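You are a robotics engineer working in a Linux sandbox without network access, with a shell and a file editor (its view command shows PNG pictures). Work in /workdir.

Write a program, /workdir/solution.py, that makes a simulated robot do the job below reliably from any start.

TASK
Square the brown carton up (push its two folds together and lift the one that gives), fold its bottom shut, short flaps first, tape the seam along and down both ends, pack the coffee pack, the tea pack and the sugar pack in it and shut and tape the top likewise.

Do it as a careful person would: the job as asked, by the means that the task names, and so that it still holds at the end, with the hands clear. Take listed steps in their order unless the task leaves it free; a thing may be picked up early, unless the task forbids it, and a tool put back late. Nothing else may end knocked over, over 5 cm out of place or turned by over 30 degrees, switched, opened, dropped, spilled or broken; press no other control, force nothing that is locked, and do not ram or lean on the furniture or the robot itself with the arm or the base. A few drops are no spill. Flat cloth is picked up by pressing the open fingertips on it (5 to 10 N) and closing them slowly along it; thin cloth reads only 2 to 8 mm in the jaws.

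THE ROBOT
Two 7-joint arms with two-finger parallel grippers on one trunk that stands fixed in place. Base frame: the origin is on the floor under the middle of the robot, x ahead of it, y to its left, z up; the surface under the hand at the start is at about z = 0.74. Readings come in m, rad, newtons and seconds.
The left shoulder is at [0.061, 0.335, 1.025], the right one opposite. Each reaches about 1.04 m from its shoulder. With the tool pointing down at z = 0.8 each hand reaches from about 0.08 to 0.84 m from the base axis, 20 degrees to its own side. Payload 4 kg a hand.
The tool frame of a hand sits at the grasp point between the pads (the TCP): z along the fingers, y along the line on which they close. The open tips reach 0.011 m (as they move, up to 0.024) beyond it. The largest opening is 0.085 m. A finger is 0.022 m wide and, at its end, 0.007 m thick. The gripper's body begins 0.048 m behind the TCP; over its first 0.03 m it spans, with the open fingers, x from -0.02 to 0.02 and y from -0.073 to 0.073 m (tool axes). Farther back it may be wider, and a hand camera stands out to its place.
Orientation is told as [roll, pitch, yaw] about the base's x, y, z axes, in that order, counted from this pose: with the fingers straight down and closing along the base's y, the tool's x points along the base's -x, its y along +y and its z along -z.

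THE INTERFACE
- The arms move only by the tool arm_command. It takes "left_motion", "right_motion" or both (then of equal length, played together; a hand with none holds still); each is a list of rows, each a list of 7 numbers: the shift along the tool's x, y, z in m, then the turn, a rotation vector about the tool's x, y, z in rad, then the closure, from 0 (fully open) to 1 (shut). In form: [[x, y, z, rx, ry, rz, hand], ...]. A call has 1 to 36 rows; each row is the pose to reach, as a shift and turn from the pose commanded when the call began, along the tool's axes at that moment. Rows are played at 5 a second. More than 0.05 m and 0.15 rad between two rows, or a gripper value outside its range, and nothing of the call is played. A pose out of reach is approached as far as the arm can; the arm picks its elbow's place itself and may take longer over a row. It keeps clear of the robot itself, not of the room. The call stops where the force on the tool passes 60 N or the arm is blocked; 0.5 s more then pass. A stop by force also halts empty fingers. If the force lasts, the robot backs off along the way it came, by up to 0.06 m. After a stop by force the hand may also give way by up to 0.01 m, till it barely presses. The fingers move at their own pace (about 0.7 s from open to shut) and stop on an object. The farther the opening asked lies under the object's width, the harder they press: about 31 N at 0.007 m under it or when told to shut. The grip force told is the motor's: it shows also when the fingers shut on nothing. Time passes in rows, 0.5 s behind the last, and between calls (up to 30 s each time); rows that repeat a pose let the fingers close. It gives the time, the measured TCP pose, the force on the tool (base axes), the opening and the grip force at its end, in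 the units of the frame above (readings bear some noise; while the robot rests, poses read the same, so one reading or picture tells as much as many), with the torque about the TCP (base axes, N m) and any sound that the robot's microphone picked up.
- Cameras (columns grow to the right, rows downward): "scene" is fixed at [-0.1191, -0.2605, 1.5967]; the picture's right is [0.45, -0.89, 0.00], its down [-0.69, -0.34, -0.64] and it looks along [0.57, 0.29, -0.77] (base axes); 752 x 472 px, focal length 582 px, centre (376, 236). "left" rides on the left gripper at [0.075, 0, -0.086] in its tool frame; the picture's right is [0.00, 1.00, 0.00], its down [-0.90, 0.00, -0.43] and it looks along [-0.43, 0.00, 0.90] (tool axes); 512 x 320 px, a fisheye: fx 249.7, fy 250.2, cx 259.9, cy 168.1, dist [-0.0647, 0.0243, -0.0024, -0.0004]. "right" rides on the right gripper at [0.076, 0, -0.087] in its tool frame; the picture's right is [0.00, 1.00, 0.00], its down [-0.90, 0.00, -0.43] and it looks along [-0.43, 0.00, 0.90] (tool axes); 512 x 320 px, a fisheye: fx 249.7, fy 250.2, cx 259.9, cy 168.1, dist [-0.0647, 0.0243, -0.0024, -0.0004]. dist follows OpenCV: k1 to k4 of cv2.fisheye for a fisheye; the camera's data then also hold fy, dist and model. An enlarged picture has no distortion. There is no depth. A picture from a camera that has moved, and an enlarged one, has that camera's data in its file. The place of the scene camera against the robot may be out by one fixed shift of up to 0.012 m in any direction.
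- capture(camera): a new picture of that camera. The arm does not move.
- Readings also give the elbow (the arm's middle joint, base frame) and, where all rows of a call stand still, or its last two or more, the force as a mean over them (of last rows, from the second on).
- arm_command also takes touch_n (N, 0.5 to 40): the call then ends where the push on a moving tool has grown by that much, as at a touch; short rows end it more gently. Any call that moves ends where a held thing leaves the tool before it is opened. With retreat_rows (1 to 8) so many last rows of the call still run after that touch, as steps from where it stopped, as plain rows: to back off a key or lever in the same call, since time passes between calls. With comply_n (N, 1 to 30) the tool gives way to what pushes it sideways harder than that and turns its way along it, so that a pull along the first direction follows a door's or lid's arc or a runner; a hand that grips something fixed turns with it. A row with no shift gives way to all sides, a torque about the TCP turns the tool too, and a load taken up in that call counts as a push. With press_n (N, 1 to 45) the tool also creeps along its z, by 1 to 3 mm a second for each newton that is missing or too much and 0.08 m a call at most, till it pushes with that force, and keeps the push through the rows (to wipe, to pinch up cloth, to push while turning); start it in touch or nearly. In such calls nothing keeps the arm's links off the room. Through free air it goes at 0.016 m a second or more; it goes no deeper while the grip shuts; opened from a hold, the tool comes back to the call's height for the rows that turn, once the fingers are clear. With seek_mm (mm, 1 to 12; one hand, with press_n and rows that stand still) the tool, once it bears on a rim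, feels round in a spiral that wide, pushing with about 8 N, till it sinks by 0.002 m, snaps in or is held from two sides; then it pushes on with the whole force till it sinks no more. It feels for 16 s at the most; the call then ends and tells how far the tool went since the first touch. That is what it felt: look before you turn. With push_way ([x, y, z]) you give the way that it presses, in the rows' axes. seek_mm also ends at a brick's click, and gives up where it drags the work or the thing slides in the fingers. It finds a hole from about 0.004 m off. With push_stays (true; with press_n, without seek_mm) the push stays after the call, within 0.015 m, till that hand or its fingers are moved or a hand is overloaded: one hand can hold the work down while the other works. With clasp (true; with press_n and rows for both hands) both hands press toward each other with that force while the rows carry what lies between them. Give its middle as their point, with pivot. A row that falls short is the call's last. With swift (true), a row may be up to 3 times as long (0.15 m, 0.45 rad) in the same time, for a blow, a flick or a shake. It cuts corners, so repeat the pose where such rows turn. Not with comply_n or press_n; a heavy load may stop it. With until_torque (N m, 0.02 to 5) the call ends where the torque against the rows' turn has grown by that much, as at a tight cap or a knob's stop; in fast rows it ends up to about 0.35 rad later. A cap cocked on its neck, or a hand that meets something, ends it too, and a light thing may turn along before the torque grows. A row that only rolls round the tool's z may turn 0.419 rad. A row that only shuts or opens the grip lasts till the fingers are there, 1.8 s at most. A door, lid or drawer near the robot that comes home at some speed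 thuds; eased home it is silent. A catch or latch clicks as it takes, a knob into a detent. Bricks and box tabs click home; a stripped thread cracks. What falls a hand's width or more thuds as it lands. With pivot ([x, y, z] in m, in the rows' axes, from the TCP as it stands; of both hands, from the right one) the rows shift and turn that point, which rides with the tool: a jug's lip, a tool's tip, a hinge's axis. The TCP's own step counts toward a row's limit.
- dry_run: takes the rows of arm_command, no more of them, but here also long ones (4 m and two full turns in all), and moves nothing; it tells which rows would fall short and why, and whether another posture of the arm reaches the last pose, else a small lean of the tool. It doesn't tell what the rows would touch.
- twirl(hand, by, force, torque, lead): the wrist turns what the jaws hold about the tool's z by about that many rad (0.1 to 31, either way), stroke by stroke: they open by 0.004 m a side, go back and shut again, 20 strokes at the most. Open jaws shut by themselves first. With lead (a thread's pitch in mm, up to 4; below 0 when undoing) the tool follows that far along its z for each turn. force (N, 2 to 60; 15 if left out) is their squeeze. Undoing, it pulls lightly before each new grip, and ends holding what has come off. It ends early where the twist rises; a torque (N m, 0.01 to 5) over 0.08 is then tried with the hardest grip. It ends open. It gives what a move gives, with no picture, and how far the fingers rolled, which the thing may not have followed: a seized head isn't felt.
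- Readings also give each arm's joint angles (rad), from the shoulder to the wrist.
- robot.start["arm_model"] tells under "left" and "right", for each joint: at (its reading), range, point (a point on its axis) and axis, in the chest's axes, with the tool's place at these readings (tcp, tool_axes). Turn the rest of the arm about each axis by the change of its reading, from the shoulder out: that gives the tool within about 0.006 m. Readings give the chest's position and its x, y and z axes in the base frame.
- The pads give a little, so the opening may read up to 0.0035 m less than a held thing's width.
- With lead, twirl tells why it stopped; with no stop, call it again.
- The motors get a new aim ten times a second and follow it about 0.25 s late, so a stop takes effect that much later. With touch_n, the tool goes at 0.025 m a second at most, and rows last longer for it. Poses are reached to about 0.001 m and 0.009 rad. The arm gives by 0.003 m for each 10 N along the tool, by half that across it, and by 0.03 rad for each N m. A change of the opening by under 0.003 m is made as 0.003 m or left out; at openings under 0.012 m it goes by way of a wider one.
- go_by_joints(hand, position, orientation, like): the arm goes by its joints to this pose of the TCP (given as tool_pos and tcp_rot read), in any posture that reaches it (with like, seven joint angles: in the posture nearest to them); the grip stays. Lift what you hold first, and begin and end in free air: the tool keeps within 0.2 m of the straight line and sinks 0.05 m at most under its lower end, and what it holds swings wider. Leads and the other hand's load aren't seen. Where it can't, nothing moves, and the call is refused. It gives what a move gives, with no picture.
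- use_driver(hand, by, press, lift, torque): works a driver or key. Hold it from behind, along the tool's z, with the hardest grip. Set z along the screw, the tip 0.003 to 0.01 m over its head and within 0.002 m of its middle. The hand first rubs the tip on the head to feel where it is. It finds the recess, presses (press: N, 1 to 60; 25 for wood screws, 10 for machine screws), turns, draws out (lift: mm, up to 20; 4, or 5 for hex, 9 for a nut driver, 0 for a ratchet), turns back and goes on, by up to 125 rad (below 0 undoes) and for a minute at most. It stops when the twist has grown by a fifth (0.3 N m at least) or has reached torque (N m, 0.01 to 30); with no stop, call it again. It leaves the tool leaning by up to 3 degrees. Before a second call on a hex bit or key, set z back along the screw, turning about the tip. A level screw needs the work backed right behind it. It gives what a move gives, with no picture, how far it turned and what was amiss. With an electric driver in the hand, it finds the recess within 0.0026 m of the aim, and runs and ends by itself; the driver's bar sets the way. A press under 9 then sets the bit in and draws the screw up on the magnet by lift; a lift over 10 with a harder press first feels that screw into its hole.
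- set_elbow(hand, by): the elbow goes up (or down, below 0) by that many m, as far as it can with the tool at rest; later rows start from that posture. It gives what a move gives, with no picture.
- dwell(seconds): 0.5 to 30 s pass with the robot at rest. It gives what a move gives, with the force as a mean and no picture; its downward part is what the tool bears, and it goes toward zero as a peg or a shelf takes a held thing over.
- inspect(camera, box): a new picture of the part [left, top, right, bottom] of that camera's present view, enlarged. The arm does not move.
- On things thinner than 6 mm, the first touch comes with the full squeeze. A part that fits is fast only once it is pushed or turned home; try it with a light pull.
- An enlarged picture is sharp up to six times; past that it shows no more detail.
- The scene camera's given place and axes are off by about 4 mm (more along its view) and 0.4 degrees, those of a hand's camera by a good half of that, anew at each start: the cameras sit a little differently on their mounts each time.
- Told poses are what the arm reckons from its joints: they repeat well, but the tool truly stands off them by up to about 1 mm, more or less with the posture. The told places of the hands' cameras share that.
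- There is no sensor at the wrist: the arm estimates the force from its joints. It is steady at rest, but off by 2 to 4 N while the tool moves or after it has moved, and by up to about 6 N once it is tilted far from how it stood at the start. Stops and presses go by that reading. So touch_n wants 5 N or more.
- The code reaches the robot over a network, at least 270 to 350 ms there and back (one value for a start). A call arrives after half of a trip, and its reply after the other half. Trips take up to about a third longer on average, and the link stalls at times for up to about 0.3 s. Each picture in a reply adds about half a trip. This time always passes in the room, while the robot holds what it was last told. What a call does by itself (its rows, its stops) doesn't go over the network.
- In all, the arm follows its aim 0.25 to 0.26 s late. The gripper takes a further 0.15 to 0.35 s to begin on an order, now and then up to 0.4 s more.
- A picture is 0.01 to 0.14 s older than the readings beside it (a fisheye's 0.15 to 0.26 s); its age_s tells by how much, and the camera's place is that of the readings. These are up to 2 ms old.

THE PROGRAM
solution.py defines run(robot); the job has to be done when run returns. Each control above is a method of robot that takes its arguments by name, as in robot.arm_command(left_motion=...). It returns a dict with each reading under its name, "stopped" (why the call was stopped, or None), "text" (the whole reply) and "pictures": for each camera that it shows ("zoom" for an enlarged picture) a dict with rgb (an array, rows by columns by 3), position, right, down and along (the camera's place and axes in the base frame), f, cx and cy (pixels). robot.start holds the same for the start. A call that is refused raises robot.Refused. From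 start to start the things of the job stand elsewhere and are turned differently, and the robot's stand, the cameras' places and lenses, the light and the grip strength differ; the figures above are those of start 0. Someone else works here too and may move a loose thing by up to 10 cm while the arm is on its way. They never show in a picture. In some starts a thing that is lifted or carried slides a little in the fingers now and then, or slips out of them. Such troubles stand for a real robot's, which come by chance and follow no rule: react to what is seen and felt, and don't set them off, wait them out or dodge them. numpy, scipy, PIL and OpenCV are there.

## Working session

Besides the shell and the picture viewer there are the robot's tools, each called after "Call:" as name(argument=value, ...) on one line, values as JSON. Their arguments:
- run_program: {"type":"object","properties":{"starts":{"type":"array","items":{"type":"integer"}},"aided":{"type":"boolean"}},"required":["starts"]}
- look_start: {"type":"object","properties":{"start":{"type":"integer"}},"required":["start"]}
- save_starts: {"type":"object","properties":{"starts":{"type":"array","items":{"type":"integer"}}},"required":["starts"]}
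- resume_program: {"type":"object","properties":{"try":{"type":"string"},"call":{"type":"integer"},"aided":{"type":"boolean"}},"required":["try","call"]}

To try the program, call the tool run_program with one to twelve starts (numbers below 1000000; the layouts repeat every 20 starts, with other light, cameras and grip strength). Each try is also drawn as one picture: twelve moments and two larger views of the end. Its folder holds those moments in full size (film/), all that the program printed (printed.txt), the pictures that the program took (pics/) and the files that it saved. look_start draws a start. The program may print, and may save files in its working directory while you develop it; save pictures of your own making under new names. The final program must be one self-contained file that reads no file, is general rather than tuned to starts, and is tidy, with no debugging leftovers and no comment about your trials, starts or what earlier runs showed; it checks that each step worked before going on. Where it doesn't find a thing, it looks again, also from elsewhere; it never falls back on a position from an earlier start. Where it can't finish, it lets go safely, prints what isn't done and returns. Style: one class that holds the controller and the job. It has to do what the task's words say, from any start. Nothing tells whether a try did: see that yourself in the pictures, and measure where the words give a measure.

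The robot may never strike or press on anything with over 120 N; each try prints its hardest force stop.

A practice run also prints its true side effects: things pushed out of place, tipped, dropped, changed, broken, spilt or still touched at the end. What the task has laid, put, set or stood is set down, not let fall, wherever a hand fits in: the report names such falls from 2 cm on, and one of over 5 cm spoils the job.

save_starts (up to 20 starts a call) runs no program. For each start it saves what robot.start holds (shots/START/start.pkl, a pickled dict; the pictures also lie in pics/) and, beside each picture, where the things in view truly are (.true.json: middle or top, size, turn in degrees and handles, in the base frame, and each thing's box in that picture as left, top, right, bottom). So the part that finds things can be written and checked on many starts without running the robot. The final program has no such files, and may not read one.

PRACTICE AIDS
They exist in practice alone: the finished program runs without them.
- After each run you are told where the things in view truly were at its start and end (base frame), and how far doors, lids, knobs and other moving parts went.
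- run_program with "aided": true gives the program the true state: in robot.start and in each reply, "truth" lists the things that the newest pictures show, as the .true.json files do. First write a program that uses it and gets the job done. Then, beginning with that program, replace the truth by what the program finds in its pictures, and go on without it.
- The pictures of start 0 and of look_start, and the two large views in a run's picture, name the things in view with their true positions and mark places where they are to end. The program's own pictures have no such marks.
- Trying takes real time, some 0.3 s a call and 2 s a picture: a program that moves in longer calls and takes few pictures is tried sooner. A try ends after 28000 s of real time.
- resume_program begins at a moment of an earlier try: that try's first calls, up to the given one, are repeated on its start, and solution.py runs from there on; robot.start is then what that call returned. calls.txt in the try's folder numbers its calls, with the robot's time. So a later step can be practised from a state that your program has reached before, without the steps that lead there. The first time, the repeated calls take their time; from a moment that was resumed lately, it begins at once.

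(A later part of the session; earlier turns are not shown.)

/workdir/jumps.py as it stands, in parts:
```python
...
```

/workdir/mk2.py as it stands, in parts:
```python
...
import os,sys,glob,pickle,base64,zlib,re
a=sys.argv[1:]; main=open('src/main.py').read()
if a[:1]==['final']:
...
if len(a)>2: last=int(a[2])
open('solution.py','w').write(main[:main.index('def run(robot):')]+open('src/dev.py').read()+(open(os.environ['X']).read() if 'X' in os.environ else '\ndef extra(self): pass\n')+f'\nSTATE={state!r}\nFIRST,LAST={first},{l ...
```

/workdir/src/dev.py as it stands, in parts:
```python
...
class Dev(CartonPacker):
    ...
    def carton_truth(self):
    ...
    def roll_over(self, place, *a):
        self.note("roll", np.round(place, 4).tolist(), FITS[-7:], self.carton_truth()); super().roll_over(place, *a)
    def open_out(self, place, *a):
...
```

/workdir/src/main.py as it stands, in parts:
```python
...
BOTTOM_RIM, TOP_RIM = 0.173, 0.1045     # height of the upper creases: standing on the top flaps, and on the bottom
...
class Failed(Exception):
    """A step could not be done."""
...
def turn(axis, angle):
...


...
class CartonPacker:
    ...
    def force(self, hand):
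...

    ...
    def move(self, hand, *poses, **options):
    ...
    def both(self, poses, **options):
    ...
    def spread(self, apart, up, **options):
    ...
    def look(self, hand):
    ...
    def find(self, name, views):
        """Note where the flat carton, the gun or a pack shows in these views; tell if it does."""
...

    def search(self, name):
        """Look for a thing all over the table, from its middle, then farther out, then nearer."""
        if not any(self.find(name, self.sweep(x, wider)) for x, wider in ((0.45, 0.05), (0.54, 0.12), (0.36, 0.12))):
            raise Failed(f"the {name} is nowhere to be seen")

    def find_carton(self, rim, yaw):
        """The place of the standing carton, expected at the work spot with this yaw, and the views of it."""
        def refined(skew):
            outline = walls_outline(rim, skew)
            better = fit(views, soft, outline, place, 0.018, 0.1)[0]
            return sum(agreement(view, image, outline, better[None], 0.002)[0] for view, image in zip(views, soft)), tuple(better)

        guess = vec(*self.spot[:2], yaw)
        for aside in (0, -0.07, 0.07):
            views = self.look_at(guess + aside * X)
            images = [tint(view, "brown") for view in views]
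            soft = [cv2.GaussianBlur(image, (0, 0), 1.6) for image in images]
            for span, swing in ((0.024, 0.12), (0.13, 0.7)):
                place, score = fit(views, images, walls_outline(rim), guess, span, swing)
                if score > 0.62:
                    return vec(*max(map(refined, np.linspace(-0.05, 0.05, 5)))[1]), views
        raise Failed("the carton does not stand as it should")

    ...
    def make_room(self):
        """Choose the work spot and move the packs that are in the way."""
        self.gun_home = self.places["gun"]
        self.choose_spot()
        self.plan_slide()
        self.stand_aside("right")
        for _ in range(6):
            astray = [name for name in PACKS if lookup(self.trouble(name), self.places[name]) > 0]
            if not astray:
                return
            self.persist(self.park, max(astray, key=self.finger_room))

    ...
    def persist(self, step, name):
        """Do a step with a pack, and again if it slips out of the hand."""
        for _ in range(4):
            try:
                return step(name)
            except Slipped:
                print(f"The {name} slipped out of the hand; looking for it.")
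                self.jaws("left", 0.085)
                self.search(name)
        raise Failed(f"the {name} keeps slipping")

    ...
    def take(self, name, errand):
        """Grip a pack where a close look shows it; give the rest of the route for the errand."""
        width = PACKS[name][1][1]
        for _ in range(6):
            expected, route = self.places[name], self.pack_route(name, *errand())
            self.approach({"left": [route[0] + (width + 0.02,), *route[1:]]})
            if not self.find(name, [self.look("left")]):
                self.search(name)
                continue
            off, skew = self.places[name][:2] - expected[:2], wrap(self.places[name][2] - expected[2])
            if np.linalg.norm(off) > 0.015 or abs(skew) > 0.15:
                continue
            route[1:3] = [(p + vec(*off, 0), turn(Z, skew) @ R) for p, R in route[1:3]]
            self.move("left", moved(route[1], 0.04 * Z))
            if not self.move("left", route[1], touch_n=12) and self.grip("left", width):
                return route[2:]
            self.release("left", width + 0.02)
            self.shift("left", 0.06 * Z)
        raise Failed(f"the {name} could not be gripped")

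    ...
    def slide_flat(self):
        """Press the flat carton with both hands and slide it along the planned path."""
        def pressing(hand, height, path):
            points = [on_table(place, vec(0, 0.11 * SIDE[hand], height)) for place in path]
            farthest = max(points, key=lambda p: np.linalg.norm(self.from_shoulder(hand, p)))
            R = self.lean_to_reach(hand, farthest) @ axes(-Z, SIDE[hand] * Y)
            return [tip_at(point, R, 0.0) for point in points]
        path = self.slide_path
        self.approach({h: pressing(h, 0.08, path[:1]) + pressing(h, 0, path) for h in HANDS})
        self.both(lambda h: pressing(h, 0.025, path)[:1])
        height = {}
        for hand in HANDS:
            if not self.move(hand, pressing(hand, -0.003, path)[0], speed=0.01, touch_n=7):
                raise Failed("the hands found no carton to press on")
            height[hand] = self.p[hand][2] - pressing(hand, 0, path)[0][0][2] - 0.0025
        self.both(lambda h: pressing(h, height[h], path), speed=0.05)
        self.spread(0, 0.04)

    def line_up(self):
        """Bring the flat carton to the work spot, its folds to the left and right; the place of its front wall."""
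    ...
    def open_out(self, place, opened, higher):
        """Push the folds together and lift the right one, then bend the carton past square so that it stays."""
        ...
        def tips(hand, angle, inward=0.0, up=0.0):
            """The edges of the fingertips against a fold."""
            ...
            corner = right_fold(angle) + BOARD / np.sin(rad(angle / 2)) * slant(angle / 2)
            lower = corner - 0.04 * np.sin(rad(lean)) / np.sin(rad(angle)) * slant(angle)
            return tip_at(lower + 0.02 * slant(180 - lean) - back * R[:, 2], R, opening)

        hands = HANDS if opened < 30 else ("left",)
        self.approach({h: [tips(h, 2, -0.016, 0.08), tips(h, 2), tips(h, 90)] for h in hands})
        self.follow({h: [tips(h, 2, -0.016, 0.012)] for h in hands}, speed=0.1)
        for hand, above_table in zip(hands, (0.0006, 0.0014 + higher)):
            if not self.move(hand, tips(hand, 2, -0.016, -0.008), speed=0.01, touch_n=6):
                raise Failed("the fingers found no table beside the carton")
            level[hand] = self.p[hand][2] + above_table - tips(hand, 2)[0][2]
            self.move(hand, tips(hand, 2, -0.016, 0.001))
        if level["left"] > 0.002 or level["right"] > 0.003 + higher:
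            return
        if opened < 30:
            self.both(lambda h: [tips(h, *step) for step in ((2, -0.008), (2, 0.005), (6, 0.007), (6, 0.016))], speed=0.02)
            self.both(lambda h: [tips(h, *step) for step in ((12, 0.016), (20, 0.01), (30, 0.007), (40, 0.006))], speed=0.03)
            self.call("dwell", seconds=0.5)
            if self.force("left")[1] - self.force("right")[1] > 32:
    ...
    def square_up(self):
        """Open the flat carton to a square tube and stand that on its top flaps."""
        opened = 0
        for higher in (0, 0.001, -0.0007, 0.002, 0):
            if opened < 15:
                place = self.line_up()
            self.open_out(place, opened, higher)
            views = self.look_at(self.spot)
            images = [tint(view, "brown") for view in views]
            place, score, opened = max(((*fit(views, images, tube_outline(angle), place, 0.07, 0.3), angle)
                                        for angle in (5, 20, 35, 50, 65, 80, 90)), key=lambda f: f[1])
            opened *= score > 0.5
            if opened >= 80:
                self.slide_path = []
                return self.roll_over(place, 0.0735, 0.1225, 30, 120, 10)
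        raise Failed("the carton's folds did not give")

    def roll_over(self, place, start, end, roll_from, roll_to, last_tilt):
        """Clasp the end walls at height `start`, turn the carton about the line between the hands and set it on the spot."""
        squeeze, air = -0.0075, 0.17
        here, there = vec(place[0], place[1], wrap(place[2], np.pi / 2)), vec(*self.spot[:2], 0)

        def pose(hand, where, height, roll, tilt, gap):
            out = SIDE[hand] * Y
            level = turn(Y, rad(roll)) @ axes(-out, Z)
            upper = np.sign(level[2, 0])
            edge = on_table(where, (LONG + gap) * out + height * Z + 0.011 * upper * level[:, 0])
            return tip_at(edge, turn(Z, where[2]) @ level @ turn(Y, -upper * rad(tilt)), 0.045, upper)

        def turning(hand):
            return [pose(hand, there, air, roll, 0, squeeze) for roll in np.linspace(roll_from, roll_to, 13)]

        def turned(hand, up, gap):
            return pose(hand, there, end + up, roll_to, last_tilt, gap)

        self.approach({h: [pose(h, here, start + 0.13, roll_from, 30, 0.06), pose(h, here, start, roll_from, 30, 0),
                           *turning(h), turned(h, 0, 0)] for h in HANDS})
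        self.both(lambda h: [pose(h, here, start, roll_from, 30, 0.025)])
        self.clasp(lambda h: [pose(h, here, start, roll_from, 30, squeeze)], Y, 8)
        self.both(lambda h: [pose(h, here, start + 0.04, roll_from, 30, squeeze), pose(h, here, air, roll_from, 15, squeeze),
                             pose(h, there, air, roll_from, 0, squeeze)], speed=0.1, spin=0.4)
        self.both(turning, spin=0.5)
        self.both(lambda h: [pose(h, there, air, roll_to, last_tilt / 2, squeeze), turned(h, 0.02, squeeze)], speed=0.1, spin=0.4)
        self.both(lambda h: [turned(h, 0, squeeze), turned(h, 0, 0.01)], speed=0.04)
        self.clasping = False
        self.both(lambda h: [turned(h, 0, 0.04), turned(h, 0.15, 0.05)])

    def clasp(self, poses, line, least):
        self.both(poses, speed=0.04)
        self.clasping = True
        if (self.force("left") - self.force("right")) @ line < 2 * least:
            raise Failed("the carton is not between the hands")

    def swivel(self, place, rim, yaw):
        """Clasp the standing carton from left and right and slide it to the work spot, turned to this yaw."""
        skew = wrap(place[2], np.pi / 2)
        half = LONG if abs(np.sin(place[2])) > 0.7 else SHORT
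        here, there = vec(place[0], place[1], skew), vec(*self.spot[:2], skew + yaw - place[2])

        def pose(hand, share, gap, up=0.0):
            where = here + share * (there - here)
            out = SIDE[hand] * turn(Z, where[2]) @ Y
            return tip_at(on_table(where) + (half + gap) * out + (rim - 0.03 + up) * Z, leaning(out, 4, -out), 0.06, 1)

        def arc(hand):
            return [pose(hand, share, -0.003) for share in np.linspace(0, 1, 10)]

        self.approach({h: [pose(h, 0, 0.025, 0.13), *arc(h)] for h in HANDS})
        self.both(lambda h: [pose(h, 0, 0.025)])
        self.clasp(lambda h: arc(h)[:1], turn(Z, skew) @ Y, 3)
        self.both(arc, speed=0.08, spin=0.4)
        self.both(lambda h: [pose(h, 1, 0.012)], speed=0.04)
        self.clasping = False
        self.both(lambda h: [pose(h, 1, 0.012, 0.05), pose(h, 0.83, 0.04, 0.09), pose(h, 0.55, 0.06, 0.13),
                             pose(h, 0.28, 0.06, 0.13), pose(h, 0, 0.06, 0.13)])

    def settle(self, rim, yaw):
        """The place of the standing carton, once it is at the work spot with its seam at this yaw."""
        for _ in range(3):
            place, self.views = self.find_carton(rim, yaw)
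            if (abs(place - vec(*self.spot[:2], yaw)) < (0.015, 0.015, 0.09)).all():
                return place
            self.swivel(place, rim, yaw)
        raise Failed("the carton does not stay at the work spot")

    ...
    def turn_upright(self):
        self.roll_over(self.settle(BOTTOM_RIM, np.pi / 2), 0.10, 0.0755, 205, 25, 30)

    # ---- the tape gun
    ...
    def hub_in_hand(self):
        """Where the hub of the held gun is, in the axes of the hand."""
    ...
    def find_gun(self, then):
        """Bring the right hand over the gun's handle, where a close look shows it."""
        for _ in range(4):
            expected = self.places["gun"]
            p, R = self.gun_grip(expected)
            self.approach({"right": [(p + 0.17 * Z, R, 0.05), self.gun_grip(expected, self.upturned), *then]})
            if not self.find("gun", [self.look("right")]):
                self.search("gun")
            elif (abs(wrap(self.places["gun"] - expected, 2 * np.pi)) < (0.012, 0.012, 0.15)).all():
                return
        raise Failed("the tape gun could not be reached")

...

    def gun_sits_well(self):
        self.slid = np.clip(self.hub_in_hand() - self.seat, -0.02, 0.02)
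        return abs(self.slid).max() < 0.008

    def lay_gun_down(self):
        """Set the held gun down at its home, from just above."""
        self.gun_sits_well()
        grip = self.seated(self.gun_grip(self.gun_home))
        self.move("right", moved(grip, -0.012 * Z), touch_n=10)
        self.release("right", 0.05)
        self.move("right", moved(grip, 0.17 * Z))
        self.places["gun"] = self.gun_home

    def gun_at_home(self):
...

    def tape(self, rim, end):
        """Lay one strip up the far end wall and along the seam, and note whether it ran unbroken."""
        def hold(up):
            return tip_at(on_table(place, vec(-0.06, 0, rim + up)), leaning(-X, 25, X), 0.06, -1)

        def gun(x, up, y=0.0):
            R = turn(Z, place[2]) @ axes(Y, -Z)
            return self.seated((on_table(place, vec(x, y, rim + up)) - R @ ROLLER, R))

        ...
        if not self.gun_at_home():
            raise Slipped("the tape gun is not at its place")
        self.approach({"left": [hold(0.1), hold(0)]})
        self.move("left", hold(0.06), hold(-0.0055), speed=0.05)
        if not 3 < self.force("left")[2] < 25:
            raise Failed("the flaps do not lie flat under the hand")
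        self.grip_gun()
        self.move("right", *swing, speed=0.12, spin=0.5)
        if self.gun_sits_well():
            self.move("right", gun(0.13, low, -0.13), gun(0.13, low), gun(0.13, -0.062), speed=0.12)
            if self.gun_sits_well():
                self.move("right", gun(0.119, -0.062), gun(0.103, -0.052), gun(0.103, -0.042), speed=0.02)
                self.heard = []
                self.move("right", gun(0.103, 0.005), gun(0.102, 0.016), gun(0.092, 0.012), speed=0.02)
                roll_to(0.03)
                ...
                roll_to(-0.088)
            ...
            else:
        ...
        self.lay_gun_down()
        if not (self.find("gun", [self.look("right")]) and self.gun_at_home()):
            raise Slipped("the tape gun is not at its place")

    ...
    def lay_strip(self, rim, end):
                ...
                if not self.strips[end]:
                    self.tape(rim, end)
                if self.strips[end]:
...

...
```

```bash
cd /workdir && python3 - <<'E'
s=open('src/main.py').read()
def rep(a,b,n=1):
    global s
    assert s.count(a)>=1,a
    s=s.replace(a,b)
# clasp tells instead of failing
rep('''    def clasp(self, poses, line, least):
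        self.both(poses, speed=0.04)
        self.clasping = True
        if (self.force("left") - self.force("right")) @ line < 2 * least:
            raise Failed("the carton is not between the hands")
''','''    def clasp(self, poses, line, least):
        """Bring the hands together along a line; tell if each of them presses on the carton, else part them again."""
        self.both(poses, speed=0.04)
        self.clasping = (self.force("left") - self.force("right")) @ line > 2 * least
        if not self.clasping:
            self.spread(0.03, 0, speed=0.04)
        return self.clasping
''')
rep('''        self.clasp(lambda h: [pose(h, here, start, roll_from, 30, squeeze)], Y, 8)
''','''        if not self.clasp(lambda h: [pose(h, here, start, roll_from, 30, squeeze)], Y, 8):
            return False
''')
rep('''        self.both(lambda h: [turned(h, 0, 0.04), turned(h, 0.15, 0.05)])
''','''        self.both(lambda h: [turned(h, 0, 0.04), turned(h, 0.15, 0.05)])
        return True
''')
rep('''        self.clasp(lambda h: arc(h)[:1], turn(Z, skew) @ Y, 3)
''','''        if not self.clasp(lambda h: arc(h)[:1], turn(Z, skew) @ Y, 3):
            return
''')
rep('''        self.roll_over(self.settle(BOTTOM_RIM, np.pi / 2), 0.10, 0.0755, 205, 25, 30)
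''','''        if not any(self.roll_over(self.settle(BOTTOM_RIM, np.pi / 2), 0.10, 0.0755, 205, 25, 30) for _ in range(3)):
            raise Failed("the carton could not be clasped")
        self.settle(TOP_RIM, np.pi / 2)
''')
rep('''        for higher in (0, 0.001, -0.0007, 0.002, 0):
            if opened < 15:
                place = self.line_up()
            self.open_out(place, opened, higher)
''','''        for higher in (0, 0.001, -0.0007, 0.002, 0, 0.001):
            if opened < 15:
                place = self.line_up()
            if opened < 80:
                self.open_out(place, opened, higher)
''')
rep('''            if opened >= 80:
                self.slide_path = []
                return self.roll_over(place, 0.0735, 0.1225, 30, 120, 10)
''','''            if opened >= 80 and self.roll_over(place, 0.0735, 0.1225, 30, 120, 10):
                self.slide_path = []
                return
''')
rep('''                raise Failed("the hands found no carton to press on")
''','''                return
''')
rep('''            if not self.move(hand, tips(hand, 2, -0.016, -0.008), speed=0.01, touch_n=6):
                raise Failed("the fingers found no table beside the carton")
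''','''            if not self.move(hand, tips(hand, 2, -0.016, -0.008), speed=0.01, touch_n=6):
                return
''')
rep("for span, swing in ((0.024, 0.12), (0.13, 0.7)):","for span, swing in ((0.024, 0.12), (0.06, np.pi / 2), (0.13, np.pi / 2)):")
rep('''        for _ in range(3):
            place, self.views = self.find_carton(rim, yaw)''','''        for _ in range(4):
            place, self.views = self.find_carton(rim, yaw)''')
# close look from several sides
rep('''            if not self.find(name, [self.look("left")]):
                self.search(name)
                continue
''','''            if not self.look_closely("left", name):
                self.search(name)
                continue
''')
rep('''            if not self.find("gun", [self.look("right")]):
''','''            if not self.look_closely("right", "gun"):
''')
rep('''if not (self.find("gun", [self.look("right")]) and self.gun_at_home()):''','''if not (self.look_closely("right", "gun") and self.gun_at_home()):''')
rep('''    def search(self, name):''','''    def look_closely(self, hand, name):
        """Find a thing under a hand; against glare, look again from a little to either side."""
        if self.find(name, [self.look(hand)]):
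            return True
        p, R, views = self.p[hand], self.R[hand], []
        for aside in (0.05, -0.05):
            self.move(hand, (p + 0.07 * Z, R), (p + 0.07 * Z + aside * R[:, 1], R))
            views.append(self.look(hand))
        self.move(hand, (p + 0.07 * Z, R), (p, R))
        return self.find(name, views)

    def search(self, name):''')
# sag allowance
rep('''    def gun_sits_well(self):
        self.slid = np.clip(self.hub_in_hand() - self.seat, -0.02, 0.02)
        return abs(self.slid).max() < 0.008
''','''    def gun_slid(self):
        """Note how the gun has moved in the jaws, and tell how far."""
        self.slid = np.clip(self.hub_in_hand() - self.seat, -0.02, 0.02)
        return abs(self.slid).max()
''')
rep("        self.gun_sits_well()\n","        self.gun_slid()\n")
rep("if self.gun_sits_well():","if self.gun_slid() < leeway:")
rep("def tape(self, rim, end):","def tape(self, rim, end, leeway):")
rep('''        for _ in range(6):
            try:
                if self.places["gun"] is None:''','''        for leeway in np.linspace(0.007, 0.017, 6):
            try:
                if self.places["gun"] is None:''')
rep("self.tape(rim, end)","self.tape(rim, end, leeway)")
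open('src/main.py','w').write(s)
d=open('src/dev.py').read()
d=d.replace("self.carton_truth()); super().roll_over(place, *a)","self.carton_truth()); return super().roll_over(place, *a)")
open('src/dev.py','w').write(d)
E
python3 mk2.py && python3 -m pyflakes solution.py 2>&1 | head
```

```text
python3.13: No module named pyflakes
```

Call:
run_program(starts=[106,118,110,112,113,114,116,117], aided=true)

```text
start 106: the program ran to its end; ended at 1052 s after 370 calls; force stops 0; side effects: coffee pack was dropped, not set down; coffee pack was let fall 9 cm into its place; picture: runs/047_start106/film.png
truly, at the start (base frame, m): brown carton middle [0.576, -0.156, 0.742], turned -115.0 degrees; coffee pack middle [0.494, 0.106, 0.76], turned 6.0 degrees; brown carton inside top [0.535, -0.136, 0.813], turned -115.0 degrees; tea pack middle [0.492, 0.198, 0.759], turned -88.0 degrees; sugar pack middle [0.655, 0.046, 0.756], turned 102.0 degrees; brown carton back wall middle [0.515, -0.282, 0.751], turned to 178.0 degrees (shut 90.0, open 0.0); brown carton right wall middle [0.502, -0.309, 0.744], turned to 2.0 degrees (shut 90.0, open 0.0); brown carton back bottom flap middle [0.437, -0.245, 0.751], turned to 0.0 degrees (shut 90.0, open 0.0); brown carton back top flap middle [0.593, -0.319, 0.751], turned to 0.0 degrees (shut 90.0, open 0.0); brown carton right bottom flap middle [0.428, -0.274, 0.744], turned to -0.0 degrees (shut 90.0, open 0.0); brown carton right top flap middle [0.577, -0.345, 0.744], turned to -0.0 degrees (shut 90.0, open 0.0); brown carton left wall middle [0.589, -0.128, 0.748], turned to 2.0 degrees (shut 90.0, open 0.0); brown carton front bottom flap middle [0.498, -0.118, 0.742], turned to 0.0 degrees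 (shut 90.0, open 0.0); brown carton front top flap middle [0.653, -0.193, 0.742], turned to 0.0 degrees (shut 90.0, open 0.0); brown carton left bottom flap middle [0.514, -0.093, 0.748], turned to 0.0 degrees (shut 90.0, open 0.0); brown carton left top flap middle [0.663, -0.164, 0.748], turned to 0.0 degrees (shut 90.0, open 0.0)
truly, at the end (base frame, m): brown carton middle [0.523, -0.144, 0.792], turned -92.0 degrees; coffee pack middle [0.489, 0.086, 0.785], turned 131.0 degrees; tea pack middle [0.49, 0.23, 0.759], turned 0.0 degrees; sugar pack middle [0.655, 0.046, 0.756], turned 102.0 degrees; brown carton left top flap middle [0.455, -0.042, 0.875], turned to 0.0 degrees (shut 90.0, open 0.0); brown carton front top flap middle [0.524, -0.144, 0.879], turned to -1.4 degrees (shut 90.0, open 0.0); brown carton left wall middle [0.455, -0.042, 0.792], turned to 88.0 degrees (shut 90.0, open 0.0); brown carton back top flap middle [0.38, -0.144, 0.879], turned to 1.4 degrees (shut 90.0, open 0.0); brown carton left bottom flap middle [0.455, -0.078, 0.746], turned to 89.8 degrees (shut 90.0, open 0.0); brown carton right top flap middle [0.448, -0.246, 0.875], turned to -0.0 degrees (shut 90.0, open 0.0); brown carton back wall middle [0.379, -0.144, 0.792], turned to 92.0 degrees (shut 90.0, open 0.0); red tape gun middle [0.528, -0.51, 0.769], turned 5.0 degrees; brown carton back bottom flap middle [0.415, -0.145, 0.742], turned to 90.0 degrees (shut 90.0, open 0.0); brown carton right wall middle [0.448, -0.246, 0.792], turned to 88.0 degrees (shut 90.0, open 0.0)
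truly, parts that move: brown carton back wall turns from 90 (shut) to 0 (open) degrees: 178 at the start, 45 to 178 on the way, 92 at the end; brown carton right wall turns from 90 (shut) to 0 (open) degrees: 2 at the start, 2 to 135 on the way, 88 at the end; brown carton back bottom flap turns from 90 (shut) to 0 (open) degrees: 0 at the start, -0.5 to 90.3 on the way, 90 at the end; brown carton back top flap turns from 90 (shut) to 0 (open) degrees: 0 at the start, -0.3 to 2.7 on the way, 1.4 at the end; brown carton right bottom flap turns from 90 (shut) to 0 (open) degrees: -0 at the start, -0 to 149.7 on the way, 89.8 at the end; brown carton right top flap turns from 90 (shut) to 0 (open) degrees: -0 at the start, -0 to -0 on the way, -0 at the end; brown carton left wall turns from 90 (shut) to 0 (open) degrees: 2 at the start, 2 to 135 on the way, 88 at the end; brown carton front bottom flap turns from 90 (shut) to 0 (open) degrees: 0 at the start, -0.4 to 90.3 on the way, 90.1 at the end
The coffee slipped out of the hand; looking for it.
Stopped, because the coffee could not be gripped. Not done: pack the coffee, the tea and the sugar; fold the top shut; tape the top; extra

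start 118: the program ran to its end; ended at 1421 s after 470 calls; force stops 0; side effects: none; picture: runs/047_start118/film.png
truly, at the start (base frame, m): brown carton middle [0.442, -0.145, 0.742], turned -87.0 degrees; coffee pack middle [0.277, 0.098, 0.76], turned 50.0 degrees; brown carton inside top [0.398, -0.147, 0.813], turned -87.0 degrees; tea pack middle [0.392, 0.074, 0.759], turned 136.0 degrees; sugar pack middle [0.576, 0.069, 0.756], turned 178.0 degrees; carton leaflet middle [0.701, -0.279, 0.873], turned -91.0 degrees; brown carton right top flap middle [0.533, -0.31, 0.744], turned to -0.0 degrees (shut 90.0, open 0.0); red tape gun middle [0.423, -0.515, 0.769], turned -9.0 degrees; brown carton back top flap middle [0.535, -0.28, 0.751], turned to 0.0 degrees (shut 90.0, open 0.0); brown carton right wall middle [0.45, -0.315, 0.744], turned to 2.0 degrees (shut 90.0, open 0.0); brown carton back wall middle [0.449, -0.284, 0.751], turned to 178.0 degrees (shut 90.0, open 0.0); brown carton right bottom flap middle [0.368, -0.318, 0.744], turned to -0.0 degrees (shut 90.0, open 0.0); brown carton back bottom flap middle [0.363, -0.289, 0.751], turned to 0.0 degrees (shut 90.0, open 0.0); brown carton front top flap middle [0.529, -0.14, 0.742], turned to 0.0 degrees (shut 90.0, open 0.0); serving board middle [0.43, 0.365, 0.748], turned -90.0 degrees; brown carton left top flap middle [0.523, -0.111, 0.748], turned to 0.0 degrees (shut 90.0, open 0.0)
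truly, at the end (base frame, m): brown carton middle [0.466, -0.165, 0.792], turned -91.0 degrees; brown carton right top flap middle [0.393, -0.23, 0.839], turned to 89.8 degrees (shut 90.0, open 0.0); brown carton left top flap middle [0.396, -0.098, 0.839], turned to 89.8 degrees (shut 90.0, open 0.0); brown carton right wall middle [0.392, -0.266, 0.792], turned to 89.4 degrees (shut 90.0, open 0.0); brown carton left wall middle [0.396, -0.062, 0.792], turned to 89.4 degrees (shut 90.0, open 0.0); brown carton front top flap middle [0.43, -0.164, 0.843], turned to 90.1 degrees (shut 90.0, open 0.0); brown carton back top flap middle [0.358, -0.164, 0.843], turned to 90.1 degrees (shut 90.0, open 0.0); red tape gun middle [0.425, -0.515, 0.769], turned -9.0 degrees; brown carton back wall middle [0.322, -0.163, 0.792], turned to 90.6 degrees (shut 90.0, open 0.0); carton leaflet middle [0.701, -0.279, 0.873], turned -91.0 degrees
truly, parts that move: brown carton right top flap turns from 90 (shut) to 0 (open) degrees: -0 at the start, -0 to 106.7 on the way, 89.8 at the end; brown carton back top flap turns from 90 (shut) to 0 (open) degrees: 0 at the start, -1 to 91.3 on the way, 90.1 at the end; brown carton right wall turns from 90 (shut) to 0 (open) degrees: 2 at the start, 2 to 133.8 on the way, 89.4 at the end; brown carton back wall turns from 90 (shut) to 0 (open) degrees: 178 at the start, 46.2 to 178 on the way, 90.6 at the end; brown carton right bottom flap turns from 90 (shut) to 0 (open) degrees: -0 at the start, -0 to 150.4 on the way, 89.7 at the end; brown carton back bottom flap turns from 90 (shut) to 0 (open) degrees: 0 at the start, 0 to 90.3 on the way, 90 at the end; brown carton front top flap turns from 90 (shut) to 0 (open) degrees: 0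 at the start, -0.9 to 90.3 on the way, 90.1 at the end; brown carton left top flap turns from 90 (shut) to 0 (open) degrees: 0 at the start, 0 to 105.5 on the way, 89.8 at the end
all done

start 110: the program ran to its end; ended at 1419 s after 469 calls; force stops 0; side effects: none; picture: runs/047_start110/film.png
truly, at the start (base frame, m): brown carton middle [0.411, -0.113, 0.742], turned -87.0 degrees; coffee pack middle [0.395, 0.167, 0.76], turned 95.0 degrees; brown carton inside top [0.366, -0.115, 0.813], turned -87.0 degrees; tea pack middle [0.556, 0.083, 0.759], turned 105.0 degrees; sugar pack middle [0.683, 0.17, 0.756], turned 131.0 degrees; brown carton back top flap middle [0.504, -0.248, 0.751], turned to 0.0 degrees (shut 90.0, open 0.0); serving board middle [0.53, 0.415, 0.748], turned -90.0 degrees; brown carton back wall middle [0.418, -0.252, 0.751], turned to 178.0 degrees (shut 90.0, open 0.0); brown carton front top flap middle [0.497, -0.108, 0.742], turned to 0.0 degrees (shut 90.0, open 0.0); brown carton left top flap middle [0.491, -0.078, 0.748], turned to 0.0 degrees (shut 90.0, open 0.0); brown carton left wall middle [0.409, -0.083, 0.748], turned to 2.0 degrees (shut 90.0, open 0.0); brown carton back bottom flap middle [0.332, -0.257, 0.751], turned to 0.0 degrees (shut 90.0, open 0.0); carton leaflet middle [0.783, -0.196, 0.873], turned -81.0 degrees; brown carton front bottom flap middle [0.324, -0.117, 0.742], turned to 0.0 degrees (shut 90.0, open 0.0); brown carton left bottom flap middle [0.327, -0.087, 0.748], turned to 0.0 degrees (shut 90.0, open 0.0); red tape gun middle [0.619, -0.525, 0.769], turned 6.0 degrees
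truly, at the end (base frame, m): brown carton middle [0.516, -0.145, 0.792], turned -91.0 degrees; brown carton left top flap middle [0.446, -0.08, 0.839], turned to 89.7 degrees (shut 90.0, open 0.0); brown carton right top flap middle [0.443, -0.212, 0.839], turned to 89.7 degrees (shut 90.0, open 0.0); brown carton left wall middle [0.446, -0.044, 0.792], turned to 88.2 degrees (shut 90.0, open 0.0); brown carton right wall middle [0.443, -0.248, 0.792], turned to 88.2 degrees (shut 90.0, open 0.0); brown carton front top flap middle [0.481, -0.144, 0.843], turned to 90.0 degrees (shut 90.0, open 0.0); brown carton back top flap middle [0.408, -0.148, 0.843], turned to 90.0 degrees (shut 90.0, open 0.0); brown carton back wall middle [0.373, -0.147, 0.792], turned to 91.8 degrees (shut 90.0, open 0.0); red tape gun middle [0.617, -0.528, 0.769], turned 7.0 degrees
truly, parts that move: brown carton back top flap turns from 90 (shut) to 0 (open) degrees: 0 at the start, -0.5 to 91 on the way, 90 at the end; brown carton back wall turns from 90 (shut) to 0 (open) degrees: 178 at the start, 45 to 178 on the way, 91.8 at the end; brown carton front top flap turns from 90 (shut) to 0 (open) degrees: 0 at the start, -0.9 to 90.1 on the way, 90 at the end; brown carton left top flap turns from 90 (shut) to 0 (open) degrees: 0 at the start, 0 to 105.5 on the way, 89.7 at the end; brown carton left wall turns from 90 (shut) to 0 (open) degrees: 2 at the start, 2 to 135 on the way, 88.2 at the end; brown carton back bottom flap turns from 90 (shut) to 0 (open) degrees: 0 at the start, 0 to 90.3 on the way, 90 at the end; brown carton front bottom flap turns from 90 (shut) to 0 (open) degrees: 0 at the start, 0 to 90.3 on the way, 90 at the end; brown carton left bottom flap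 turns from 90 (shut) to 0 (open) degrees: 0 at the start, 0 to 148.6 on the way, 89.7 at the end
all done

start 112: the program ran to its end; ended at 737 s after 251 calls; force stops 0; side effects: none; picture: runs/047_start112/film.png
truly, at the start (base frame, m): brown carton middle [0.548, -0.066, 0.742], turned -103.0 degrees; coffee pack middle [0.369, 0.11, 0.76], turned 2.0 degrees; brown carton inside top [0.504, -0.056, 0.813], turned -103.0 degrees; tea pack middle [0.356, 0.227, 0.759], turned 166.0 degrees; sugar pack middle [0.531, 0.14, 0.756], turned -40.0 degrees; brown carton back wall middle [0.515, -0.202, 0.751], turned to 178.0 degrees (shut 90.0, open 0.0); brown carton right wall middle [0.508, -0.231, 0.744], turned to 2.0 degrees (shut 90.0, open 0.0); brown carton back bottom flap middle [0.431, -0.182, 0.751], turned to 0.0 degrees (shut 90.0, open 0.0); brown carton right bottom flap middle [0.428, -0.212, 0.744], turned to -0.0 degrees (shut 90.0, open 0.0); brown carton back top flap middle [0.599, -0.222, 0.751], turned to 0.0 degrees (shut 90.0, open 0.0); red tape gun middle [0.507, -0.392, 0.769], turned 25.0 degrees; brown carton front bottom flap middle [0.464, -0.046, 0.742], turned to 0.0 degrees (shut 90.0, open 0.0); brown carton left bottom flap middle [0.474, -0.017, 0.748], turned to 0.0 degrees (shut 90.0, open 0.0); brown carton left wall middle [0.554, -0.037, 0.748], turned to 2.0 degrees (shut 90.0, open 0.0); brown carton front top flap middle [0.632, -0.086, 0.742], turned to 0.0 degrees (shut 90.0, open 0.0); brown carton left top flap middle [0.635, -0.056, 0.748], turned to 0.0 degrees (shut 90.0, open 0.0)
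truly, at the end (base frame, m): brown carton middle [0.412, 0.006, 0.861], turned -18.0 degrees; coffee pack middle [0.452, 0.285, 0.76], turned 0.0 degrees; brown carton inside top [0.435, 0.074, 0.906], turned -18.0 degrees; tea pack middle [0.356, 0.227, 0.759], turned 166.0 degrees; sugar pack middle [0.527, 0.195, 0.756], turned 0.0 degrees; brown carton back bottom flap middle [0.444, 0.109, 0.912], turned to 90.3 degrees (shut 90.0, open 0.0); brown carton right bottom flap middle [0.497, 0.053, 0.908], turned to 90.0 degrees (shut 90.0, open 0.0); brown carton front bottom flap middle [0.424, 0.04, 0.912], turned to 90.3 degrees (shut 90.0, open 0.0); brown carton left bottom flap middle [0.371, 0.096, 0.908], turned to 90.0 degrees (shut 90.0, open 0.0); brown carton back wall middle [0.456, 0.143, 0.861], turned to 89.3 degrees (shut 90.0, open 0.0); brown carton right wall middle [0.531, 0.043, 0.861], turned to 90.7 degrees (shut 90.0, open 0.0); brown carton left wall middle [0.337, 0.106, 0.861], turned to 90.7 degrees (shut 90.0, open 0.0); brown carton back top flap middle [0.455, 0.142, 0.775], turned to 0.8 degrees (shut 90.0, open 0.0); brown carton front top flap middle [0.413, 0.006, 0.775], turned to 0.6 degrees (shut 90.0, open 0.0); brown carton right top flap middle [0.531, 0.042, 0.779], turned to -0.0 degrees (shut 90.0, open 0.0); brown carton left top flap middle [0.337, 0.106, 0.779], turned to 0.0 degrees (shut 90.0, open 0.0)
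truly, parts that move: brown carton back wall turns from 90 (shut) to 0 (open) degrees: 178 at the start, 45.7 to 178 on the way, 89.3 at the end; brown carton right wall turns from 90 (shut) to 0 (open) degrees: 2 at the start, 2 to 134.3 on the way, 90.7 at the end; brown carton back bottom flap turns from 90 (shut) to 0 (open) degrees: 0 at the start, 0 to 90.3 on the way, 90.3 at the end; brown carton right bottom flap turns from 90 (shut) to 0 (open) degrees: -0 at the start, -0 to 150.2 on the way, 90 at the end; brown carton back top flap turns from 90 (shut) to 0 (open) degrees: 0 at the start, -0.1 to 1.2 on the way, 0.8 at the end; brown carton front bottom flap turns from 90 (shut) to 0 (open) degrees: 0 at the start, 0 to 90.3 on the way, 90.3 at the end; brown carton left bottom flap turns from 90 (shut) to 0 (open) degrees: 0 at the start, 0 to 148.5 on the way, 90 at the end; brown carton left wall turns from 90 (shut) to 0 (open) degrees: 2 at the start, 2 to 134.3 on the way, 90.7 at the end
The hands look for the tape gun, because the right hand lost what it held.
Stopped, because the carton does not stay at the work spot. Not done: tape the bottom; turn the carton upright; pack the coffee, the tea and the sugar; fold the top shut; tape the top; extra

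start 113: the program ran to its end; ended at 3273 s after 1075 calls; force stops 0; side effects: none; picture: runs/047_start113/film.png
truly, at the start (base frame, m): brown carton middle [0.538, -0.103, 0.742], turned -110.0 degrees; coffee pack middle [0.442, 0.057, 0.76], turned -172.0 degrees; brown carton inside top [0.496, -0.088, 0.813], turned -110.0 degrees; tea pack middle [0.487, 0.193, 0.759], turned 65.0 degrees; sugar pack middle [0.678, 0.146, 0.756], turned -170.0 degrees; brown carton back wall middle [0.49, -0.235, 0.751], turned to 178.0 degrees (shut 90.0, open 0.0); brown carton back bottom flap middle [0.409, -0.205, 0.751], turned to 0.0 degrees (shut 90.0, open 0.0); brown carton back top flap middle [0.571, -0.264, 0.751], turned to 0.0 degrees (shut 90.0, open 0.0); red tape gun middle [0.498, -0.446, 0.769], turned 19.0 degrees; brown carton left bottom flap middle [0.471, -0.047, 0.748], turned to 0.0 degrees (shut 90.0, open 0.0); brown carton left wall middle [0.548, -0.075, 0.748], turned to 2.0 degrees (shut 90.0, open 0.0); brown carton front bottom flap middle [0.457, -0.074, 0.742], turned to 0.0 degrees (shut 90.0, open 0.0); brown carton front top flap middle [0.619, -0.133, 0.742], turned to 0.0 degrees (shut 90.0, open 0.0); brown carton left top flap middle [0.626, -0.103, 0.748], turned to 0.0 degrees (shut 90.0, open 0.0); serving board middle [0.53, 0.415, 0.748], turned -90.0 degrees; carton leaflet middle [0.819, -0.144, 0.873], turned -92.0 degrees
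truly, at the end (base frame, m): brown carton middle [0.522, -0.077, 0.792], turned -90.0 degrees; brown carton right top flap middle [0.449, -0.144, 0.839], turned to 89.7 degrees (shut 90.0, open 0.0); brown carton left top flap middle [0.451, -0.012, 0.839], turned to 89.7 degrees (shut 90.0, open 0.0); brown carton right wall middle [0.449, -0.18, 0.792], turned to 88.8 degrees (shut 90.0, open 0.0); brown carton left wall middle [0.45, 0.024, 0.792], turned to 88.8 degrees (shut 90.0, open 0.0); brown carton back top flap middle [0.414, -0.079, 0.843], turned to 89.9 degrees (shut 90.0, open 0.0); brown carton front top flap middle [0.486, -0.077, 0.843], turned to 90.0 degrees (shut 90.0, open 0.0); brown carton back wall middle [0.378, -0.079, 0.792], turned to 91.3 degrees (shut 90.0, open 0.0); red tape gun middle [0.499, -0.451, 0.769], turned 19.0 degrees
truly, parts that move: brown carton back wall turns from 90 (shut) to 0 (open) degrees: 178 at the start, 45 to 178 on the way, 91.3 at the end; brown carton back bottom flap turns from 90 (shut) to 0 (open) degrees: 0 at the start, 0 to 90.3 on the way, 90 at the end; brown carton back top flap turns from 90 (shut) to 0 (open) degrees: 0 at the start, -0.6 to 90.3 on the way, 89.9 at the end; brown carton left bottom flap turns from 90 (shut) to 0 (open) degrees: 0 at the start, 0 to 148.3 on the way, 89.7 at the end; brown carton left wall turns from 90 (shut) to 0 (open) degrees: 2 at the start, 2 to 135 on the way, 88.8 at the end; brown carton front bottom flap turns from 90 (shut) to 0 (open) degrees: 0 at the start, 0 to 90.3 on the way, 90 at the end; brown carton front top flap turns from 90 (shut) to 0 (open) degrees: 0 at the start, -1 to 90.6 on the way, 90 at the end; brown carton left top flap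 turns from 90 (shut) to 0 (open) degrees: 0 at the start, 0 to 106.4 on the way, 89.7 at the end
The hands look for the tape gun, because the tape gun is not in the jaws.
The hands look for the tape gun, because the tape gun is not in the jaws.

start 114: the program ran to its end; ended at 941 s after 324 calls; force stops 0; side effects: none; picture: runs/047_start114/film.png
truly, at the start (base frame, m): brown carton middle [0.495, -0.093, 0.742], turned -93.0 degrees; coffee pack middle [0.385, 0.126, 0.76], turned 52.0 degrees; brown carton inside top [0.451, -0.091, 0.813], turned -93.0 degrees; tea pack middle [0.458, 0.239, 0.759], turned 15.0 degrees; sugar pack middle [0.652, 0.224, 0.756], turned -135.0 degrees; brown carton back wall middle [0.488, -0.233, 0.751], turned to 178.0 degrees (shut 90.0, open 0.0); brown carton back top flap middle [0.574, -0.237, 0.751], turned to 0.0 degrees (shut 90.0, open 0.0); brown carton back bottom flap middle [0.402, -0.228, 0.751], turned to 0.0 degrees (shut 90.0, open 0.0); brown carton left wall middle [0.497, -0.063, 0.748], turned to 2.0 degrees (shut 90.0, open 0.0); brown carton front top flap middle [0.582, -0.098, 0.742], turned to 0.0 degrees (shut 90.0, open 0.0); brown carton front bottom flap middle [0.409, -0.088, 0.742], turned to 0.0 degrees (shut 90.0, open 0.0); brown carton left top flap middle [0.579, -0.067, 0.748], turned to 0.0 degrees (shut 90.0, open 0.0); brown carton left bottom flap middle [0.415, -0.059, 0.748], turned to 0.0 degrees (shut 90.0, open 0.0); red tape gun middle [0.626, -0.452, 0.769], turned 5.0 degrees; carton leaflet middle [0.765, -0.076, 0.873], turned -84.0 degrees; serving board middle [0.53, 0.465, 0.748], turned -90.0 degrees
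truly, at the end (base frame, m): brown carton middle [0.515, -0.09, 0.792], turned -90.0 degrees; coffee pack middle [0.442, -0.042, 0.768], turned 91.0 degrees; tea pack middle [0.442, -0.139, 0.766], turned 90.0 degrees; sugar pack middle [0.443, -0.099, 0.802], turned -90.0 degrees; brown carton back top flap middle [0.372, -0.091, 0.879], turned to 0.3 degrees (shut 90.0, open 0.0); brown carton front top flap middle [0.516, -0.09, 0.879], turned to -0.8 degrees (shut 90.0, open 0.0); brown carton left top flap middle [0.444, 0.011, 0.875], turned to 0.0 degrees (shut 90.0, open 0.0); brown carton right top flap middle [0.443, -0.193, 0.875], turned to 0.0 degrees (shut 90.0, open 0.0); brown carton back wall middle [0.372, -0.091, 0.792], turned to 90.7 degrees (shut 90.0, open 0.0); brown carton left wall middle [0.444, 0.011, 0.792], turned to 89.3 degrees (shut 90.0, open 0.0); brown carton right wall middle [0.443, -0.193, 0.792], turned to 89.3 degrees (shut 90.0, open 0.0); brown carton back bottom flap middle [0.407, -0.091, 0.742], turned to 90.1 degrees (shut 90.0, open 0.0); brown carton left bottom flap middle [0.444, -0.025, 0.746], turned to 89.8 degrees (shut 90.0, open 0.0); brown carton front bottom flap middle [0.48, -0.09, 0.742], turned to 90.2 degrees (shut 90.0, open 0.0); brown carton right bottom flap middle [0.443, -0.157, 0.746], turned to 89.8 degrees (shut 90.0, open 0.0); carton leaflet middle [0.765, -0.076, 0.873], turned -84.0 degrees
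truly, parts that move: brown carton back wall turns from 90 (shut) to 0 (open) degrees: 178 at the start, 45 to 178 on the way, 90.7 at the end; brown carton back top flap turns from 90 (shut) to 0 (open) degrees: 0 at the start, -0.2 to 1.6 on the way, 0.3 at the end; brown carton back bottom flap turns from 90 (shut) to 0 (open) degrees: 0 at the start, 0 to 90.3 on the way, 90.1 at the end; brown carton left wall turns from 90 (shut) to 0 (open) degrees: 2 at the start, 2 to 135 on the way, 89.3 at the end; brown carton front top flap turns from 90 (shut) to 0 (open) degrees: 0 at the start, -0.8 to 1.5 on the way, -0.8 at the end; brown carton front bottom flap turns from 90 (shut) to 0 (open) degrees: 0 at the start, 0 to 90.3 on the way, 90.2 at the end; brown carton left top flap turns from 90 (shut) to 0 (open) degrees: 0 at the start, 0 to 0 on the way, 0 at the end; brown carton left bottom flap turns from 90 (shut) to 0 (open) degrees: 0 at the start, 0 to 148.5 on the way, 89.8 at the end
Stopped, because the sugar is not to be seen in the carton. Not done: pack the coffee, the tea and the sugar; fold the top shut; tape the top; extra

start 116: the program ran to its end; ended at 1592 s after 527 calls; force stops 0; side effects: none; picture: runs/047_start116/film.png
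truly, at the start (base frame, m): brown carton middle [0.49, -0.103, 0.742], turned -100.0 degrees; coffee pack middle [0.34, 0.184, 0.76], turned 42.0 degrees; brown carton inside top [0.446, -0.096, 0.813], turned -100.0 degrees; tea pack middle [0.445, 0.08, 0.759], turned 96.0 degrees; sugar pack middle [0.553, 0.088, 0.756], turned -145.0 degrees; brown carton back wall middle [0.466, -0.241, 0.751], turned to 178.0 degrees (shut 90.0, open 0.0); brown carton back top flap middle [0.551, -0.256, 0.751], turned to 0.0 degrees (shut 90.0, open 0.0); brown carton back bottom flap middle [0.381, -0.227, 0.751], turned to 0.0 degrees (shut 90.0, open 0.0); brown carton front top flap middle [0.575, -0.118, 0.742], turned to 0.0 degrees (shut 90.0, open 0.0); brown carton left wall middle [0.495, -0.074, 0.748], turned to 2.0 degrees (shut 90.0, open 0.0); brown carton left top flap middle [0.576, -0.088, 0.748], turned to 0.0 degrees (shut 90.0, open 0.0); brown carton front bottom flap middle [0.405, -0.089, 0.742], turned to 0.0 degrees (shut 90.0, open 0.0); red tape gun middle [0.447, -0.454, 0.769], turned 20.0 degrees; carton leaflet middle [0.763, -0.14, 0.873], turned -91.0 degrees; brown carton left bottom flap middle [0.414, -0.06, 0.748], turned to 0.0 degrees (shut 90.0, open 0.0); serving board middle [0.48, 0.465, 0.748], turned -90.0 degrees
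truly, at the end (base frame, m): brown carton middle [0.522, -0.074, 0.792], turned -91.0 degrees; brown carton right top flap middle [0.448, -0.141, 0.839], turned to 89.9 degrees (shut 90.0, open 0.0); brown carton left top flap middle [0.451, -0.009, 0.839], turned to 89.9 degrees (shut 90.0, open 0.0); brown carton right wall middle [0.449, -0.177, 0.792], turned to 88.7 degrees (shut 90.0, open 0.0); brown carton left wall middle [0.45, 0.027, 0.792], turned to 88.7 degrees (shut 90.0, open 0.0); brown carton back top flap middle [0.414, -0.076, 0.843], turned to 90.2 degrees (shut 90.0, open 0.0); brown carton front top flap middle [0.486, -0.074, 0.843], turned to 90.2 degrees (shut 90.0, open 0.0); red tape gun middle [0.45, -0.45, 0.769], turned 22.0 degrees; brown carton back wall middle [0.378, -0.076, 0.792], turned to 91.3 degrees (shut 90.0, open 0.0); carton leaflet middle [0.763, -0.14, 0.873], turned -91.0 degrees
truly, parts that move: brown carton back wall turns from 90 (shut) to 0 (open) degrees: 178 at the start, 45 to 178 on the way, 91.3 at the end; brown carton back top flap turns from 90 (shut) to 0 (open) degrees: 0 at the start, -0.2 to 91.1 on the way, 90.2 at the end; brown carton back bottom flap turns from 90 (shut) to 0 (open) degrees: 0 at the start, 0 to 90.3 on the way, 90 at the end; brown carton front top flap turns from 90 (shut) to 0 (open) degrees: 0 at the start, -0.5 to 90.3 on the way, 90.2 at the end; brown carton left wall turns from 90 (shut) to 0 (open) degrees: 2 at the start, 2 to 135 on the way, 88.7 at the end; brown carton left top flap turns from 90 (shut) to 0 (open) degrees: 0 at the start, 0 to 105.2 on the way, 89.9 at the end; brown carton front bottom flap turns from 90 (shut) to 0 (open) degrees: 0 at the start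, 0 to 90.3 on the way, 90 at the end; brown carton left bottom flap turns from 90 (shut) to 0 (open) degrees: 0 at the start, 0 to 147.8 on the way, 89.7 at the end
all done

start 117: the program ran to its end; ended at 1931 s after 640 calls; force stops 0; side effects: none; picture: runs/047_start117/film.png
truly, at the start (base frame, m): brown carton middle [0.54, -0.069, 0.742], turned -91.0 degrees; coffee pack middle [0.39, 0.178, 0.76], turned 109.0 degrees; brown carton inside top [0.496, -0.069, 0.813], turned -91.0 degrees; tea pack middle [0.508, 0.192, 0.759], turned -45.0 degrees; sugar pack middle [0.732, 0.131, 0.756], turned 21.0 degrees; brown carton back wall middle [0.538, -0.209, 0.751], turned to 178.0 degrees (shut 90.0, open 0.0); brown carton back bottom flap middle [0.451, -0.208, 0.751], turned to 0.0 degrees (shut 90.0, open 0.0); brown carton right wall middle [0.537, -0.24, 0.744], turned to 2.0 degrees (shut 90.0, open 0.0); brown carton right bottom flap middle [0.455, -0.238, 0.744], turned to -0.0 degrees (shut 90.0, open 0.0); brown carton back top flap middle [0.624, -0.211, 0.751], turned to 0.0 degrees (shut 90.0, open 0.0); brown carton right top flap middle [0.62, -0.241, 0.744], turned to -0.0 degrees (shut 90.0, open 0.0); brown carton front bottom flap middle [0.454, -0.068, 0.742], turned to 0.0 degrees (shut 90.0, open 0.0); brown carton left wall middle [0.541, -0.039, 0.748], turned to 2.0 degrees (shut 90.0, open 0.0); brown carton left bottom flap middle [0.458, -0.038, 0.748], turned to 0.0 degrees (shut 90.0, open 0.0); brown carton front top flap middle [0.627, -0.071, 0.742], turned to 0.0 degrees (shut 90.0, open 0.0); red tape gun middle [0.535, -0.398, 0.769], turned -16.0 degrees
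truly, at the end (base frame, m): brown carton middle [0.522, -0.046, 0.792], turned -90.0 degrees; brown carton right top flap middle [0.449, -0.115, 0.839], turned to 89.8 degrees (shut 90.0, open 0.0); brown carton left top flap middle [0.452, 0.018, 0.839], turned to 89.8 degrees (shut 90.0, open 0.0); brown carton right wall middle [0.45, -0.15, 0.792], turned to 88.0 degrees (shut 90.0, open 0.0); brown carton left wall middle [0.451, 0.054, 0.792], turned to 88.0 degrees (shut 90.0, open 0.0); brown carton back top flap middle [0.414, -0.051, 0.843], turned to 90.2 degrees (shut 90.0, open 0.0); brown carton front top flap middle [0.487, -0.046, 0.843], turned to 90.2 degrees (shut 90.0, open 0.0); brown carton back wall middle [0.379, -0.05, 0.792], turned to 92.0 degrees (shut 90.0, open 0.0); red tape gun middle [0.536, -0.399, 0.769], turned -16.0 degrees; serving board middle [0.53, 0.415, 0.748], turned -90.0 degrees
truly, parts that move: brown carton back wall turns from 90 (shut) to 0 (open) degrees: 178 at the start, 45 to 178 on the way, 92 at the end; brown carton back bottom flap turns from 90 (shut) to 0 (open) degrees: 0 at the start, 0 to 90.3 on the way, 90 at the end; brown carton right wall turns from 90 (shut) to 0 (open) degrees: 2 at the start, 2 to 135 on the way, 88 at the end; brown carton right bottom flap turns from 90 (shut) to 0 (open) degrees: -0 at the start, -0 to 148.3 on the way, 89.7 at the end; brown carton back top flap turns from 90 (shut) to 0 (open) degrees: 0 at the start, -0.3 to 90.9 on the way, 90.2 at the end; brown carton right top flap turns from 90 (shut) to 0 (open) degrees: -0 at the start, -0 to 106.4 on the way, 89.8 at the end; brown carton front bottom flap turns from 90 (shut) to 0 (open) degrees: 0 at the start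, 0 to 90.3 on the way, 90 at the end; brown carton left wall turns from 90 (shut) to 0 (open) degrees: 2 at the start, 2 to 135 on the way, 88 at the end
The sugar slipped out of the hand; looking for it.
```

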